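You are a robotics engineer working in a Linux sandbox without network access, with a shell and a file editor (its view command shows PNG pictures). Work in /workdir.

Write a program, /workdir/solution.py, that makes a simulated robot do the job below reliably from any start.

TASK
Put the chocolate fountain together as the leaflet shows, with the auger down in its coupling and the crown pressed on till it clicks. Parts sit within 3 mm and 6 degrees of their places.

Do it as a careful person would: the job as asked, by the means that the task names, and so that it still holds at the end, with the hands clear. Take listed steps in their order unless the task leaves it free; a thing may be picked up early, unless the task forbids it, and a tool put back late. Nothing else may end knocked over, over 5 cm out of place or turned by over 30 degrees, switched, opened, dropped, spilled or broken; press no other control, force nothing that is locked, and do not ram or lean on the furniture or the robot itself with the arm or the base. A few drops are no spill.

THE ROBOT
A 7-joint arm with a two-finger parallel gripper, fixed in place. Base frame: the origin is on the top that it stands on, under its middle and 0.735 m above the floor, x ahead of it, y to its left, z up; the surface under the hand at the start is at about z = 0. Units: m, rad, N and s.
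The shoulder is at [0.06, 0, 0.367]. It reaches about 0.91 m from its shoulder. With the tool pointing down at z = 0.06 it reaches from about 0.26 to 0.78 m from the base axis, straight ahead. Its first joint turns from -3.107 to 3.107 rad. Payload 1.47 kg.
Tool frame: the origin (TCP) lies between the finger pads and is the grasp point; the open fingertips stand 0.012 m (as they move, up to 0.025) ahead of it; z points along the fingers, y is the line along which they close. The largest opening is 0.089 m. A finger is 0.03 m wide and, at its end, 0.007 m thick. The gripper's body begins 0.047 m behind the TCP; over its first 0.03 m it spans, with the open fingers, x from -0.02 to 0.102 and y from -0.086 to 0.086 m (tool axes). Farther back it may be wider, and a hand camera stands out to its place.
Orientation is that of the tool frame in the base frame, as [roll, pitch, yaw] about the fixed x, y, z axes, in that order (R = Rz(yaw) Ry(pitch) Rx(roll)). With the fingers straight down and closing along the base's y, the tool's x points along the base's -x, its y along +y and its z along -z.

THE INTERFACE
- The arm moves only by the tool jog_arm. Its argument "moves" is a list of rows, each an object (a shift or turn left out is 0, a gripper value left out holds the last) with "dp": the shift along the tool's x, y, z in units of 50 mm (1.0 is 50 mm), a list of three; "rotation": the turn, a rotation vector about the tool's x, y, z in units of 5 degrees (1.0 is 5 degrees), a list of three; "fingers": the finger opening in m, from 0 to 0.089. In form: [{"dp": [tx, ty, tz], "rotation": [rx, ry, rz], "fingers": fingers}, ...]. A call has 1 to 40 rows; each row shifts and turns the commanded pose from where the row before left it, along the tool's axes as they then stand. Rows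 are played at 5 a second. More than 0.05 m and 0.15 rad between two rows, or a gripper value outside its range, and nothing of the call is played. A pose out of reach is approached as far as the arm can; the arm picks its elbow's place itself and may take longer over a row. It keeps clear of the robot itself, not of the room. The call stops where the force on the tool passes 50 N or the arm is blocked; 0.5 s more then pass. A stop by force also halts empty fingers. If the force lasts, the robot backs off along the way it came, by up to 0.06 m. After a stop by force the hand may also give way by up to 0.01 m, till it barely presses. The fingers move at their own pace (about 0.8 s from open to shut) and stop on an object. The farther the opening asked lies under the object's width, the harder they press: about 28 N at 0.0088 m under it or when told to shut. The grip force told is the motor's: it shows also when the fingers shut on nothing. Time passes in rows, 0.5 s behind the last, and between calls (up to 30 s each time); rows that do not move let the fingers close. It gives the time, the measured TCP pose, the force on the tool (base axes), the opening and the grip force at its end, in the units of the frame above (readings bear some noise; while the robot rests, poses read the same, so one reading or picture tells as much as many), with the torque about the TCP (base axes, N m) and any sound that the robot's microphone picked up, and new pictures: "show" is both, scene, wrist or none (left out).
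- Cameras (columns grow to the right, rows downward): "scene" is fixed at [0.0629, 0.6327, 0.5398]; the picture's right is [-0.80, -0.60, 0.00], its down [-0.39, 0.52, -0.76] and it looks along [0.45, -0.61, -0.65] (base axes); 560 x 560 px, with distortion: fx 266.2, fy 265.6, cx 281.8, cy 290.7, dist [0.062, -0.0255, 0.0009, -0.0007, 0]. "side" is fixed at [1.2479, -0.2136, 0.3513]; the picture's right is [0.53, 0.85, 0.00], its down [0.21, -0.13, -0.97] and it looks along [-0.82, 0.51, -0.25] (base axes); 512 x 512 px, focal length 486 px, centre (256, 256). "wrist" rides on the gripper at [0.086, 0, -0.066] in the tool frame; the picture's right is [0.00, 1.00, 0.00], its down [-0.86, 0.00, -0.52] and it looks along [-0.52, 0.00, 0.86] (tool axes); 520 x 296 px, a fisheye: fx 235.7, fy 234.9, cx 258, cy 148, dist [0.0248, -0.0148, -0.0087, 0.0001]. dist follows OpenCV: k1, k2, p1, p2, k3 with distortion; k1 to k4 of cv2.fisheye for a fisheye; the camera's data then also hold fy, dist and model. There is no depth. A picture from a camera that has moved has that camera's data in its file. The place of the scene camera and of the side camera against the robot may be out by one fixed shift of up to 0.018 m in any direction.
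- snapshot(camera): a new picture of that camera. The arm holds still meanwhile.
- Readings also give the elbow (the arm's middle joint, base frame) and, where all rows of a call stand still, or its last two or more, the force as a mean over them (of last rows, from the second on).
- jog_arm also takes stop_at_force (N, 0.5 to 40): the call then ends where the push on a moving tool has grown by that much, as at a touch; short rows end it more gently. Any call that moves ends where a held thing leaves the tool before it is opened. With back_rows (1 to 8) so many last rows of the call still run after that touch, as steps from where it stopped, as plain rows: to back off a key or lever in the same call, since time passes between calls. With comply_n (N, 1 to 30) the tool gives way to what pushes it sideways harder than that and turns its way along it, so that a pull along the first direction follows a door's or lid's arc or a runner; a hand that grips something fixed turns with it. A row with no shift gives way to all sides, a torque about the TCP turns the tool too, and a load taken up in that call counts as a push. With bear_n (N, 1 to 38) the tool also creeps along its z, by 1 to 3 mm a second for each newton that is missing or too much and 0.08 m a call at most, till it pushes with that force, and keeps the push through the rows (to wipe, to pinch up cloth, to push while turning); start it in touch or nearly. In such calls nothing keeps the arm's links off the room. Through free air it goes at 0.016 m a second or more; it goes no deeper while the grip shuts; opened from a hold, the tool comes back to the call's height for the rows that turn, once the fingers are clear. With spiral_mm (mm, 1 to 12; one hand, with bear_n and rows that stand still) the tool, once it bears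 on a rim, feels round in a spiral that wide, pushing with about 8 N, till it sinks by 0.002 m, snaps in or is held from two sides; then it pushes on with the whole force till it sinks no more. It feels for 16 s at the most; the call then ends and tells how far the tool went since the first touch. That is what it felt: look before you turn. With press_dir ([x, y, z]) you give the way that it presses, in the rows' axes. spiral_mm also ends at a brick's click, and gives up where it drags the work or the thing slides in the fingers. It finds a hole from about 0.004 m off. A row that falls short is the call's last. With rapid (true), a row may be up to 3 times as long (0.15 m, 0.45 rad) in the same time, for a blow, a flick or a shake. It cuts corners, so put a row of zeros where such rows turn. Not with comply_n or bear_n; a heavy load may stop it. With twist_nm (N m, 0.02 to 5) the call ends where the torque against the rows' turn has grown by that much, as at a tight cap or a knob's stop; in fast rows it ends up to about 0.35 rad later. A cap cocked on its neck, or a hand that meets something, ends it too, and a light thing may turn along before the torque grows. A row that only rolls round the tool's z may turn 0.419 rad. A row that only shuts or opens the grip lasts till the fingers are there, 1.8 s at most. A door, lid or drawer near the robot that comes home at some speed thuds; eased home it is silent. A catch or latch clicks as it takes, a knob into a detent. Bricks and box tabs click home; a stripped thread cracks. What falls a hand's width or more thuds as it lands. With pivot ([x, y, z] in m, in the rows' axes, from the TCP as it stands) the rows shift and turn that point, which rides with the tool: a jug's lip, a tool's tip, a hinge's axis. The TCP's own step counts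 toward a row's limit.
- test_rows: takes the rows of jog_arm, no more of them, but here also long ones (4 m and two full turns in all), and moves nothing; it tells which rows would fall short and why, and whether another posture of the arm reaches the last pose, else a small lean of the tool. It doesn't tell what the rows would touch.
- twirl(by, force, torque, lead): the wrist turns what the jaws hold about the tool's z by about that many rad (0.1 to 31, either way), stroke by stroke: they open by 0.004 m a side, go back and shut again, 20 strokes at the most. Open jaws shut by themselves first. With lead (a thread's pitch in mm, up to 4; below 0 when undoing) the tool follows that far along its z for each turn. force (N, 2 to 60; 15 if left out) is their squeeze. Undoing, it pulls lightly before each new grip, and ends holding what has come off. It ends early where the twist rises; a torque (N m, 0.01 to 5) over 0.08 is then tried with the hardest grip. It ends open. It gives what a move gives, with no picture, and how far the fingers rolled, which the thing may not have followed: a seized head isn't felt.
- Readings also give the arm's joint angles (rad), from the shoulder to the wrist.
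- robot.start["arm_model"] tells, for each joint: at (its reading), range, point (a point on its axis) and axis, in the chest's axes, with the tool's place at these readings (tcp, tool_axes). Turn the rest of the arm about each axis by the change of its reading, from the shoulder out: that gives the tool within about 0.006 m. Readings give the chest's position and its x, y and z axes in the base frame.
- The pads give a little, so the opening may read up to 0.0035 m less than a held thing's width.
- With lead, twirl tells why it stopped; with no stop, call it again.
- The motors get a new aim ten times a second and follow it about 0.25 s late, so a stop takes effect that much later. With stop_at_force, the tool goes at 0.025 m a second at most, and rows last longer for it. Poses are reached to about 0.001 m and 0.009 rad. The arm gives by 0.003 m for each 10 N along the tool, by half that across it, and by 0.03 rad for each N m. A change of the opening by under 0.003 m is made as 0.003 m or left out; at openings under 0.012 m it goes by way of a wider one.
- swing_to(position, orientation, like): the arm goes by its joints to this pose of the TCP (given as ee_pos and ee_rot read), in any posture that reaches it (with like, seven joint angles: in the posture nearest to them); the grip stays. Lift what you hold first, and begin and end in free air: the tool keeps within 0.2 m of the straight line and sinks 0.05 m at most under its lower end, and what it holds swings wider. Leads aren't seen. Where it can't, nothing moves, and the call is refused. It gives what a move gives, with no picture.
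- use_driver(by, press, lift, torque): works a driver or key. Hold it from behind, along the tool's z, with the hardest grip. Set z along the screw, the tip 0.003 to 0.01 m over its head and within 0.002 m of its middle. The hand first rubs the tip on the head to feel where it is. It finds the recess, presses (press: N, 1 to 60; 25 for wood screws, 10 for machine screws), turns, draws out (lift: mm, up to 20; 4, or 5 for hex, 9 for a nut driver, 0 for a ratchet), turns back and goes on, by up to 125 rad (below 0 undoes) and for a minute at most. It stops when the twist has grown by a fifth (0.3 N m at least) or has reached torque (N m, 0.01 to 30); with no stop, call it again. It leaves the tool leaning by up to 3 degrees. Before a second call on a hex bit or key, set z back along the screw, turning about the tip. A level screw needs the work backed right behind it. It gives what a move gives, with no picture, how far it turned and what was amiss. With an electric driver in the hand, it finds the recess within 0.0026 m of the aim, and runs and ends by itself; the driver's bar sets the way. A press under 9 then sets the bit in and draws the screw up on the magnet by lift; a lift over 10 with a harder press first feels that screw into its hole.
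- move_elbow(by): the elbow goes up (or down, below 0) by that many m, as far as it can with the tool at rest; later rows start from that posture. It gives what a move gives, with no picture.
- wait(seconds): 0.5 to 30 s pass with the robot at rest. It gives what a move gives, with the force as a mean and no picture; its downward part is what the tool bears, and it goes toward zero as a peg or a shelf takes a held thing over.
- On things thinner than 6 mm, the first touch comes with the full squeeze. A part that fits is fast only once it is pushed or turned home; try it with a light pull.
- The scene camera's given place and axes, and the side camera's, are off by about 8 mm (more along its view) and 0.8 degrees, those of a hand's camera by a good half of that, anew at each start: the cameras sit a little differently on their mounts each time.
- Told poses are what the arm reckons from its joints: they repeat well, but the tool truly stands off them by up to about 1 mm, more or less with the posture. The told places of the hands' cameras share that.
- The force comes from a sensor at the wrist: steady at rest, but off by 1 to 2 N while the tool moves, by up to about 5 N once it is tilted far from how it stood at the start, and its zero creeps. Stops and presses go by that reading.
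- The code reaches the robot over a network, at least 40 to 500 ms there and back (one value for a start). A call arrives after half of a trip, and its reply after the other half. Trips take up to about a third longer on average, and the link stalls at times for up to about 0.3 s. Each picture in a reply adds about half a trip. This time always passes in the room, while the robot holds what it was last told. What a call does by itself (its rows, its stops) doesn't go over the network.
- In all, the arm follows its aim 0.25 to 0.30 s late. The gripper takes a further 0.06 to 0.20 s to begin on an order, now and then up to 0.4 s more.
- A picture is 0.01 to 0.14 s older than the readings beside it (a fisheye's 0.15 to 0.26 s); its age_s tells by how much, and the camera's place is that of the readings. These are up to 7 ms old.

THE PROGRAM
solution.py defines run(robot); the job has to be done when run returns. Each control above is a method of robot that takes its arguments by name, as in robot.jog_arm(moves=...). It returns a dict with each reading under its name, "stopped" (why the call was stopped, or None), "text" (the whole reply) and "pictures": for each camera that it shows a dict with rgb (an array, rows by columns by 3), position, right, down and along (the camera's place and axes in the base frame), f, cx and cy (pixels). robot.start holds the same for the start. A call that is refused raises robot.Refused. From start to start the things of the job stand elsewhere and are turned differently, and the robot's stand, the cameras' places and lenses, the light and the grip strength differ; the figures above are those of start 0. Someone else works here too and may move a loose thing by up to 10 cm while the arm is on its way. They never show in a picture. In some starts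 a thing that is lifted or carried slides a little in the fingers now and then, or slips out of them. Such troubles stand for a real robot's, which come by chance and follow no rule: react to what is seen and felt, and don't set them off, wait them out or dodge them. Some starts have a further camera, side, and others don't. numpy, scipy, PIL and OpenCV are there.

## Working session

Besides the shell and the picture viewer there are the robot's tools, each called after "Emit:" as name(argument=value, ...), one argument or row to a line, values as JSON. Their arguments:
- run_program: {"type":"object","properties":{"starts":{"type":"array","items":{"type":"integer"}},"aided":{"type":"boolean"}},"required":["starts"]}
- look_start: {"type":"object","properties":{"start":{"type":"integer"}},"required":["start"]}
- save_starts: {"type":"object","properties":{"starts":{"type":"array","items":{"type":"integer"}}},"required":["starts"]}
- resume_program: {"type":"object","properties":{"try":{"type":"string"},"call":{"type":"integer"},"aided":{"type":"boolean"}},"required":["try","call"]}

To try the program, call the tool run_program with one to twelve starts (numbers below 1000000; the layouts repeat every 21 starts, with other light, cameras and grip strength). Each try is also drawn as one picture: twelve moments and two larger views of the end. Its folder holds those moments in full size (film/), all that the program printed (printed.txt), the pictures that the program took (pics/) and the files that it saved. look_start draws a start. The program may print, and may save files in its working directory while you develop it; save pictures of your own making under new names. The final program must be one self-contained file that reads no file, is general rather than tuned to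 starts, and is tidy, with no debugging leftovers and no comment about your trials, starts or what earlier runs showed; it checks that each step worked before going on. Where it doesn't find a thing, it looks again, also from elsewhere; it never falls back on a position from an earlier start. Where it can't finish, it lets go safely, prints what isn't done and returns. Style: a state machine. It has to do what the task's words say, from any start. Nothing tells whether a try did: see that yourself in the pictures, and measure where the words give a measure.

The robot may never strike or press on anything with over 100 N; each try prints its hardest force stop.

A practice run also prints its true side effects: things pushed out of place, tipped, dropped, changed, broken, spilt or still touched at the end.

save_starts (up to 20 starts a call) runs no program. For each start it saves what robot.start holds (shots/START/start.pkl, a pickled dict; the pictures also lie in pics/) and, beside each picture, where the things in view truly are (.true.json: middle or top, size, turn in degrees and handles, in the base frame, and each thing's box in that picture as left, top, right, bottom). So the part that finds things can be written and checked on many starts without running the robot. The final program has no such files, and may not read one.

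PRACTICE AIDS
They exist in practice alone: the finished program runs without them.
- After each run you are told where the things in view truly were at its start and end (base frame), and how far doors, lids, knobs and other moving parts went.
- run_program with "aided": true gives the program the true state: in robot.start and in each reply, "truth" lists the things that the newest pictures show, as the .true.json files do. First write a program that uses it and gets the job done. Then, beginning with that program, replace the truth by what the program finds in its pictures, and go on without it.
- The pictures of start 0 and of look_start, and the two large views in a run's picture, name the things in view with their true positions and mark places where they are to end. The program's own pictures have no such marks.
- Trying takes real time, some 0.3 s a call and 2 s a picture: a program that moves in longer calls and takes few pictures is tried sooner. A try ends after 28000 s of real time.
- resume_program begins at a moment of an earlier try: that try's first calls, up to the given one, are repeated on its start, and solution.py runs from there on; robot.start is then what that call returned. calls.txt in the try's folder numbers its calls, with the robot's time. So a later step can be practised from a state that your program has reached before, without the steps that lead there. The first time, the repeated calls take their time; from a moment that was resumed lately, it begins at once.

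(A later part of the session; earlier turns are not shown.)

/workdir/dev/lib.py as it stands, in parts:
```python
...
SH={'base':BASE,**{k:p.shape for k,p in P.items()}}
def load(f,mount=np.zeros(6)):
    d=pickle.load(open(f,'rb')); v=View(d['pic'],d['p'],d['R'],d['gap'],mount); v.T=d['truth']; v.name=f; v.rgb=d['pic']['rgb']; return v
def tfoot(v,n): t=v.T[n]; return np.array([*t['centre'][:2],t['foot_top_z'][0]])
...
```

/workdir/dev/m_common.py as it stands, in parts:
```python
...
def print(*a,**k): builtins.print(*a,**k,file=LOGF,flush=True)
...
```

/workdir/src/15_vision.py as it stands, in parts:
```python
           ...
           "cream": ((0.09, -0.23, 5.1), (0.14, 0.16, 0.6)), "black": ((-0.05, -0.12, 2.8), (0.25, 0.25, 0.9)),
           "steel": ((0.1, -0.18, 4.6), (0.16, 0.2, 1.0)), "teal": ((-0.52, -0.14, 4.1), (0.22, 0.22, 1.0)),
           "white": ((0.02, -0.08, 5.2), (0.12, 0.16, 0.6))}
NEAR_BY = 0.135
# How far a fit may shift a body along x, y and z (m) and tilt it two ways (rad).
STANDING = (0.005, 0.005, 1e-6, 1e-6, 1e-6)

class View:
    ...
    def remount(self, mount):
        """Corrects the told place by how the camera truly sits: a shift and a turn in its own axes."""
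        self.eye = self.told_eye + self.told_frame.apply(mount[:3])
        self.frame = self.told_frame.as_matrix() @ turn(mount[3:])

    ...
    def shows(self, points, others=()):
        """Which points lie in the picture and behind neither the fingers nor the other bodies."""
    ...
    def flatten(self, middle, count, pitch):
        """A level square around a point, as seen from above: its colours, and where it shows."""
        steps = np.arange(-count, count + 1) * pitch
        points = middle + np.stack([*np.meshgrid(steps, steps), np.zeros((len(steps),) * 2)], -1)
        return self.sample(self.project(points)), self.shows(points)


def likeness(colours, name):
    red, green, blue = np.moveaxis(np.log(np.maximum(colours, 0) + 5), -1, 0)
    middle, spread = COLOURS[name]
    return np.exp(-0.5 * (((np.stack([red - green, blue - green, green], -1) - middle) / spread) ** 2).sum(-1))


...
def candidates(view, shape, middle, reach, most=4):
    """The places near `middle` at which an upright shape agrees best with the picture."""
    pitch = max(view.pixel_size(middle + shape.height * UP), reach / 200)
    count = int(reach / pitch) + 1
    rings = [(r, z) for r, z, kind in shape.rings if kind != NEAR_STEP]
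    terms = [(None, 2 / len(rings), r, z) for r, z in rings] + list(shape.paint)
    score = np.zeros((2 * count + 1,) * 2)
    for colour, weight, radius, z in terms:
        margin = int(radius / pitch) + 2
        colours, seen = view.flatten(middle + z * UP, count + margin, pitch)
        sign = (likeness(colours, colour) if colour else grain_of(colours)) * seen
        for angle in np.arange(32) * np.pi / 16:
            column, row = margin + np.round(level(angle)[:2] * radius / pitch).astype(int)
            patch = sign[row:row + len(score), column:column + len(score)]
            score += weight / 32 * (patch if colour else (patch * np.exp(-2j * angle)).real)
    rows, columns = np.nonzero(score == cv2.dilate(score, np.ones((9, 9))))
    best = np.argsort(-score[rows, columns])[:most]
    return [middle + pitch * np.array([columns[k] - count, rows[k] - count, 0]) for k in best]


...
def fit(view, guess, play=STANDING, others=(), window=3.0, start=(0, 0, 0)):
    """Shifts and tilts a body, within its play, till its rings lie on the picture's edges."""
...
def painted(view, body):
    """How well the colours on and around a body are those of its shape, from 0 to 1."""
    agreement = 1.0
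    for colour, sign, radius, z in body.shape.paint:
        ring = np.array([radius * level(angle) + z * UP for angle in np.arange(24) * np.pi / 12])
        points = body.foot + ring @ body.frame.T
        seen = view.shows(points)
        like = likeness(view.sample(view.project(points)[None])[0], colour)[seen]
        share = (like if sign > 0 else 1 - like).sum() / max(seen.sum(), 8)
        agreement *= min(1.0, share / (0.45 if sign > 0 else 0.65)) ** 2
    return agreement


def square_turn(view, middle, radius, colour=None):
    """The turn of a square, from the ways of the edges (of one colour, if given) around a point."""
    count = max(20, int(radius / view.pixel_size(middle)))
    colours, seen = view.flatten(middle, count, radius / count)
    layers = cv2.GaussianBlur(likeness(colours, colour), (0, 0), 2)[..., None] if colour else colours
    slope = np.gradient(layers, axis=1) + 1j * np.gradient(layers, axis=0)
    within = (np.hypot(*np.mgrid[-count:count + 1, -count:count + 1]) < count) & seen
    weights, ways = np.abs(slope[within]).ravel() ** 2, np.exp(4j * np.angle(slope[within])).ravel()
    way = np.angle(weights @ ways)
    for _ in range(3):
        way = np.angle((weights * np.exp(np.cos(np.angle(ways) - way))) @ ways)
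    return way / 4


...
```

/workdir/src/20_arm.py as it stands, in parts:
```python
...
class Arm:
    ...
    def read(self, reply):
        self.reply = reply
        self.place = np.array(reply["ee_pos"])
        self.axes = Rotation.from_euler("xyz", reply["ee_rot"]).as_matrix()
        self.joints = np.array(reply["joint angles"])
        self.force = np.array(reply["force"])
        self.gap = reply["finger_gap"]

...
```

```bash
cd /workdir; cat > src/00_head.py <<'E'
"""Puts the chocolate fountain together in the order of its leaflet.

Everything is found with the wrist camera, whose true place on the hand is first worked out from
several views of the table. Each part is a round body whose circles are fitted to the pictures:
on its tray, in the fingers and on the fountain. `Job` is the state machine that does the work.
"""
from dataclasses import dataclass, field

import cv2
import numpy as np
from scipy.optimize import least_squares
from scipy.spatial.transform import Rotation

UP = np.array([0.0, 0.0, 1.0])


class Trouble(Exception):
    """A step did not work; the state machine decides how to go on."""


class NoWay(Trouble):
    """The arm cannot get there that way; nothing has been touched."""


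def turn(vector):
    return Rotation.from_rotvec(vector).as_matrix()


def turn_vector(matrix):
    return Rotation.from_matrix(matrix).as_rotvec()


def tipping(start, end):
    """The shortest turn from one direction to another."""
    return Rotation.align_vectors([end], [start])[0].as_matrix()


def angle_between(a, b):
    return np.arctan2(np.linalg.norm(np.cross(a, b)), a @ b)


def level(angle):
    return np.array([np.cos(angle), np.sin(angle), 0.0])


def bearing(vector):
    return np.arctan2(vector[1], vector[0])


def around(count):
    return np.arange(count) * 2 * np.pi / count


def at_height(place, z):
    return np.array([place[0], place[1], z])


def flat_distance(a, b):
    return float(np.hypot(a[0] - b[0], a[1] - b[1]))


def tool_axes(heading, lean):
    """Tool axes with the camera toward `heading` and the fingers leaning that way by `lean`."""
    x = np.cos(lean) * level(heading) + np.sin(lean) * UP
    z = np.sin(lean) * level(heading) - np.cos(lean) * UP
    return np.column_stack([x, np.cross(z, x), z])
E
cat > src/10_parts.py <<'E'


# ---------------------------------------------------------------- the fountain's parts

# A circle shows as a step in colour. A thin rim shows as two steps from near by and as a ridge from afar.
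STEP, NEAR_STEP, FAR_RIDGE = range(3)


@dataclass
class Shape:
    """A round body, in radii and heights over its foot.

    outlines: lines along its surface; rings: (radius, height, kind) of circles that show in a picture;
    paint: (colour, sign, radius, height) of circles that have a colour (sign 1) or lack it (sign -1).
    """
    outlines: list
    rings: list
    paint: tuple = ()

    def __post_init__(self):
        self.radius, self.height = np.vstack(self.outlines).max(0)
        self.skins = [np.vstack([np.linspace(a, b, 2 + int(abs(b[1] - a[1]) / 0.004)) for a, b in zip(line, line[1:])])
                      for line in self.outlines]
        marks = np.array([(r * np.cos(a), r * np.sin(a), z, -np.sin(a), np.cos(a), 0, kind, number)
                          for number, (r, z, kind) in enumerate(self.rings) for a in around(36 + int(500 * r))])
        self.points, self.tangents, self.kinds, self.ring_of = marks[:, :3], marks[:, 3:6], marks[:, 6], marks[:, 7]


def rim(inner, outer, z):
    return [(inner, z, NEAR_STEP), (outer, z, NEAR_STEP), ((inner + outer) / 2, z, FAR_RIDGE)]


def dome(bore, radius, height, colour):
    """A tier or the sieve: a collar on a skirt."""
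    collar, neck = bore + 0.0045, height - 0.01
    outline = [(bore, neck), (bore, height), (collar, height), (collar, neck),
               (0.4 * collar + 0.6 * radius, 0.6 * neck), (radius, 0)]
    return Shape([outline], [(bore, height, STEP), (collar, height, STEP), (radius, 0, STEP)],
                 ((colour, 1, radius - 0.008, 0.4 * neck), (colour, -1, radius + 0.007, 0),
                  ("black", 1, 0.6 * bore, height)))


@dataclass
class Part:
    """A part, how it is held and where it goes.

    width, depth: the grip's width and how far under the top the pads reach; leans: the tool's leans
    in degrees, best first; entry, seat: the foot's height where it can first touch and where it ends.
    """
    name: str
    shape: Shape
    width: float
    depth: float
    leans: tuple
    entry: float
    seat: float
    square: bool = False

    @property
    def opening(self):
        return self.width + 0.02


BASE = Shape(
    [[(0, 0.099), (0.004, 0.099), (0.004, 0.086), (0.0073, 0.086), (0.0073, 0.075), (0.0575, 0.075), (0.075, 0.006),
      (0.075, 0)]],
    [(0.0073, 0.086, STEP), (0.0575, 0.075, STEP), (0.075, 0.003, STEP)],
    (("maroon", 1, 0.02, 0.075), ("maroon", 1, 0.05, 0.075), ("maroon", -1, 0.1, 0.03)))
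BASIN = Part("basin", Shape(
    [[(0.0076, 0), (0.0076, 0.011), (0.0115, 0.011), (0.0115, 0.003), (0.0262, 0.003), (0.0262, 0.0135),
      (0.029, 0.0135), (0.029, 0.003), (0.06, 0.003), (0.081, 0.027), (0.081, 0.038), (0.083, 0.038),
      (0.083, 0.026), (0.061, 0)]],
    [(0.0076, 0.011, STEP), *rim(0.0262, 0.029, 0.0135), *rim(0.0809, 0.083, 0.038)],
    (("steel", 1, 0.018, 0.003), ("steel", 1, 0.045, 0.003), ("steel", 1, 0.07, 0.015), ("steel", -1, 0.092, 0.035))),
    0.058, 0.033, (30, 15, 0, 40), 0.1, 0.075)
COUPLING = Part("drive coupling", Shape(
    [[(0, 0.026), (0.009, 0.026), (0.009, 0)]],
    [(0.0092, 0.026, STEP), (0.009, 0, STEP)],
    (("red", 1, 0.0065, 0.026), ("red", 1, 0.006, 0.013), ("red", -1, 0.02, 0.015))),
    0.018, 0.017, (30, 15, 0, 40), 0.099, 0.087, square=True)
AUGER = Part("auger", Shape(
    [[(0, 0.133), (0.0065, 0.133), (0.0065, 0.117), (0.011, 0.117), (0.011, 0.014), (0.004, 0.012), (0.004, 0)]],
    [(0.0064, 0.133, STEP)],
    (("cream", 1, 0.004, 0.133), ("steel", 1, 0.005, 0.08), ("steel", 1, 0.005, 0.03), ("steel", -1, 0.02, 0.03),
     ("cream", -1, 0.014, 0.133))),
    0.013, 0.015, (30, 15, 0, 40), 0.113, 0.101, square=True)
TOWER = Part("tower", Shape(
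    [[(0.0123, 0.12), (0.0123, 0.16), (0.0164, 0.16), (0.0164, 0.125), (0.019, 0.122), (0.019, 0.089),
      (0.0217, 0.086), (0.0217, 0.053), (0.0244, 0.05), (0.0244, 0)]],
    [(0.0123, 0.16, STEP), (0.0164, 0.16, STEP)],
    (("black", 1, 0.007, 0.16), ("steel", 1, 0.014, 0.16), ("steel", 1, 0.012, 0.122), ("steel", 1, 0.015, 0.086))),
    0.033, 0.03, (30, 15, 0, 40), 0.235, 0.079)
SIEVE = Part("lump sieve", dome(0.0249, 0.0449, 0.025, "black"), 0.058, 0.009, (63, 66), 0.23, 0.079)
LARGE = Part("large tier", dome(0.0222, 0.0619, 0.03, "steel"), 0.053, 0.009, (45, 55, 62), 0.23, 0.112)
MEDIUM = Part("medium tier", dome(0.0195, 0.0499, 0.03, "steel"), 0.048, 0.009, (40, 30, 15), 0.23, 0.148)
SMALL = Part("small tier", dome(0.017, 0.039, 0.03, "steel"), 0.043, 0.009, (35, 20, 0), 0.23, 0.184)
CROWN = Part("crown", Shape(
    [[(0.0122, 0.012), (0.0122, 0.0135), (0.0263, 0.021), (0.0263, 0.029), (0.028, 0.029), (0.028, 0.019),
      (0.0205, 0.012), (0.0205, 0)]],
    [(0.0122, 0.0135, STEP), *rim(0.0263, 0.028, 0.029)],
    (("black", 1, 0.007, 0.0135), ("steel", 1, 0.018, 0.018), ("steel", -1, 0.035, 0.025))),
    0.056, 0.011, (30, 15, 0, 40, -15, -25), 0.241, 0.231)
LEAFLET_ORDER = [BASIN, COUPLING, AUGER, TOWER, SIEVE, LARGE, MEDIUM, SMALL, CROWN]
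TRAY_FLOOR, TRAY_RIM, SOCKET_TOP = 0.004, 0.012, 0.018
CLICKED_TOP = 0.259


def fountain_shape(count):
    """The base with the first `count` parts on it."""
    layers = [(BASE, 0.0)] + [(part.shape, part.seat) for part in LEAFLET_ORDER[:count]]
    return Shape([[(r, z + foot) for r, z in line] for shape, foot in layers for line in shape.outlines],
                 [(r, z + foot, kind) for shape, foot in layers for r, z, kind in shape.rings],
                 () if count else BASE.paint)


FOUNTAINS = [fountain_shape(count) for count in range(len(LEAFLET_ORDER) + 1)]


@dataclass
class Body:
    """A shape at a place. A fit to a picture also tells how well it matched, from 0 to 1."""
    shape: Shape
    foot: np.ndarray
    up: np.ndarray = field(default_factory=UP.copy)
    match: float = 0.0

    @property
    def frame(self):
        return tipping(UP, self.up)

    @property
    def top(self):
        return self.foot + self.shape.height * self.up

    def placed(self, points):
        return self.foot + points @ self.frame.T

    def posts(self):
        """Upright cylinders (x, y, radius, foot, top) that cover the body."""
        radius, side = self.shape.radius, np.hypot(*self.up[:2])
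        spine = np.linspace(self.foot, self.top, 1 + int(side * self.shape.height / 0.012))
        if len(spine) == 1:
            return [(*self.foot[:2], radius, self.foot[2] - side * radius, self.top[2] + side * radius)]
        return [(x, y, radius, 0.0, z + side * radius) for x, y, z in spine]

    def hides(self, eye, points):
        """Which of the points this body hides from an eye that is over them."""
        frame = self.frame
        eye, points = (eye - self.foot) @ frame, (points - self.foot) @ frame
        hidden = np.zeros(len(points), bool)
        for skin in self.shape.skins:
            rise = skin[:, 1] - points[:, 2:]
            share = rise / np.maximum(eye[2] - points[:, 2:], 1e-6)
            ray = points[:, None, :2] + share[..., None] * (eye - points)[:, None, :2]
            outside = np.linalg.norm(ray, axis=2) > skin[:, 0]
            between = (rise > 0.001) & (share < 1)
            hidden |= ((outside[:, 1:] != outside[:, :-1]) & between[:, 1:] & between[:, :-1]).any(1)
        return hidden
E
python3 - <<'E'
s=open('/workdir/src/15_vision.py').read()
s=s.replace("""    rings = [(r, z) for r, z, kind in shape.rings if kind != NEAR_STEP]
""","""    body = Body(shape, middle)
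    in_sight = ~body.hides(view.eye, body.placed(shape.points))
    rings = [(r, z) for number, (r, z, kind) in enumerate(shape.rings)
             if kind != NEAR_STEP and in_sight[shape.ring_of == number].mean() > 0.3]
""")
s=s.replace("for angle in np.arange(32) * np.pi / 16:","for angle in around(32):")
s=s.replace("""        ring = np.array([radius * level(angle) + z * UP for angle in np.arange(24) * np.pi / 12])
        points = body.foot + ring @ body.frame.T
""","""        points = body.placed(np.array([radius * level(angle) + z * UP for angle in around(24)]))
""")
s=s.replace('''def square_turn(''','''def steep(view, point):
    """Whether the picture shows a point, and from high enough to measure it."""
    return bool(view.shows(point[None])[0]) and angle_between(view.eye - point, UP) < np.radians(55)


def spot(view, shape, middle, reach, others=(), most=3):
    """The upright shape that matches one picture best near `middle`."""
    bodies = [fit(view, Body(shape, foot), others=others) for foot in candidates(view, shape, middle, reach, most)]
    for body in bodies:
        body.match *= 1.0 if others else painted(view, body)
    return max(bodies, key=lambda body: body.match)


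def find(views, shape, middle, reach, taken=()):
    """The upright shape on which the pictures agree, off the places that are taken, or None."""
    best = None
    for view in views:
        for foot in candidates(view, shape, middle, reach, 6):
            body = fit(view, Body(shape, foot))
            if not steep(view, body.top) or body.match * painted(view, body) < GOOD_MATCH or any(
                    flat_distance(body.foot, other.foot) < max(shape.radius, other.shape.radius) for other in taken):
                continue
            fits = [(other, fit(other, body)) for other in views if steep(other, body.top)]
            scores = [again.match * painted(other, again) * (flat_distance(again.foot, body.foot) < 0.006)
                      for other, again in fits]
            agreed = Body(shape, np.median([again.foot for _, again in fits], 0), match=sum(scores) / (len(fits) + 0.5))
            if len(fits) > 1 and agreed.match > 0.8 * GOOD_MATCH and (best is None or agreed.match > best.match):
                best = agreed
    return best


def find_leaflet(view, base):
    """A point on the foot edge of the leaflet that stands by the base and the way to its back, or None."""
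    count, pitch = 110, 0.004
    colours, seen = view.flatten(at_height(base, 0), count, pitch)
    paper = likeness(colours, "steel") > 0.15
    depths, widths = np.arange(10, 95), np.arange(-40, 41)
    best = 0.55, None
    for angle in around(240):
        spots = depths[:, None, None] * level(angle)[:2] + widths[:, None] * level(angle + np.pi / 2)[:2]
        columns, rows = np.moveaxis(np.round(spots).astype(int) + count, -1, 0)
        share = (paper & seen)[rows, columns].sum(1) / np.maximum(seen[rows, columns].sum(1), 25)
        steps = np.correlate(share, np.r_[-np.ones(12), np.ones(12)] / 12, "valid")
        if steps.max() > best[0]:
            best = steps.max(), (at_height(base, 0) + depths[steps.argmax() + 11] * pitch * level(angle), level(angle))
    return best[1]


def square_turn(''')
s=s.replace("NEAR_BY = 0.135\n","NEAR_BY = 0.135\nGOOD_MATCH = 0.3\n")
s=s.replace('''           "steel": ((0.1, -0.18, 4.6), (0.16, 0.2, 1.0)), "teal": ((-0.52, -0.14, 4.1), (0.22, 0.22, 1.0)),
           "white": ((0.02, -0.08, 5.2), (0.12, 0.16, 0.6))}''','''           "steel": ((0.1, -0.18, 4.6), (0.16, 0.2, 1.0)), "teal": ((-0.52, -0.14, 4.1), (0.22, 0.22, 1.0))}''')
open('/workdir/src/15_vision.py','w').write(s)
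E
cat > dev/tv1.py <<'E'
exec(open('dev/lib.py').read())
M=pickle.load(open('dev/mount011.pkl','rb'))
for s in (1,2,3,5,6,7):
    V=[load(f) for f in sorted(glob.glob(f'runs/011_start{s}/*survey*.pkl'))]; b=tfoot(V[0],'base'); yb=np.radians(V[0].T['base']['yaw']+90)
    row=[]
    for v in V[:2]:
        f=spot(v,BASE,np.array([0.35,-0.05,0]),0.55); L=find_leaflet(v,b)
        row.append('base d%.0f m%.2f leaf %s'%(flat_distance(f.foot,b)*1e3,f.match,None if L is None else '%.3f %.0f'%(flat_distance(L[0],b),np.degrees(angle_between(L[1],level(yb))))))
    for v in V: v.remount(M[s])
    taken=[Body(BASE,b)]; t0=time.time()
    for n in ('basin','large','medium','sieve','small','crown','tower','coupling','auger'):
        tf=tfoot(V[0],n); f=find(V[1:],SH[n],at_height(b,0.004),0.5,taken)
        g=find(V[1:],SH[n],at_height(b,0.004),0.5,[Body(SH[k],tfoot(V[0],k)) for k in SH if k==n or SH[k].radius>SH[n].radius])
        row.append('%s %s%s'%(n[:3],'d%.0f m%.2f'%(flat_distance(f.foot,tf)*1e3,f.match) if f else None,' X%.2f'%g.match if g else '')); taken+=[f]*(f is not None)
    print(s,'%.0fs'%(time.time()-t0),'|'.join(row))
E
python3 dev/tv1.py
```

```text
1 25s base d164 m0.00 leaf 0.168 0|base d7 m0.56 leaf 0.172 0|bas d0 m0.60|lar d0 m0.54|med d0 m0.47|sie d1 m0.55|sma d0 m0.42|cro d1 m0.69|tow d0 m0.51 X0.28|cou None|aug d0 m0.56
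2 26s base d9 m0.74 leaf 0.192 3|base d6 m0.58 leaf 0.184 3|bas d1 m0.64|lar d1 m0.56|med d1 m0.52|sie d1 m0.58|sma d1 m0.51|cro None|tow d1 m0.52 X0.28|cou d1 m0.67|aug d1 m0.61
3 26s base d4 m0.54 leaf 0.172 0|base d3 m0.48 leaf 0.172 0|bas d1 m0.48|lar d2 m0.47|med d2 m0.40|sie d1 m0.45|sma d1 m0.43|cro d2 m0.57|tow d323 m0.24 X0.24|cou d1 m0.53|aug d1 m0.55
5 27s base d5 m0.74 leaf 0.176 1|base d5 m0.53 leaf 0.176 1|bas d1 m0.63|lar d0 m0.54|med d2 m0.56|sie d1 m0.58|sma d0 m0.58|cro d1 m0.67|tow d2 m0.54|cou d0 m0.66|aug d1 m0.59
6 27s base d4 m0.49 leaf 0.176 1|base d1 m0.61 leaf 0.180 1|bas d1 m0.39|lar d1 m0.49|med d2 m0.43|sie d1 m0.41|sma d0 m0.43|cro d1 m0.57|tow d1 m0.45|cou d1 m0.53|aug d1 m0.53
7 25s base d2 m0.58 leaf 0.172 1|base d3 m0.58 leaf 0.180 1|bas d1 m0.48|lar d1 m0.51|med d1 m0.47|sie d0 m0.49|sma d1 m0.43|cro d2 m0.61|tow d1 m0.46|cou d1 m0.60|aug d1 m0.55 X0.41
```

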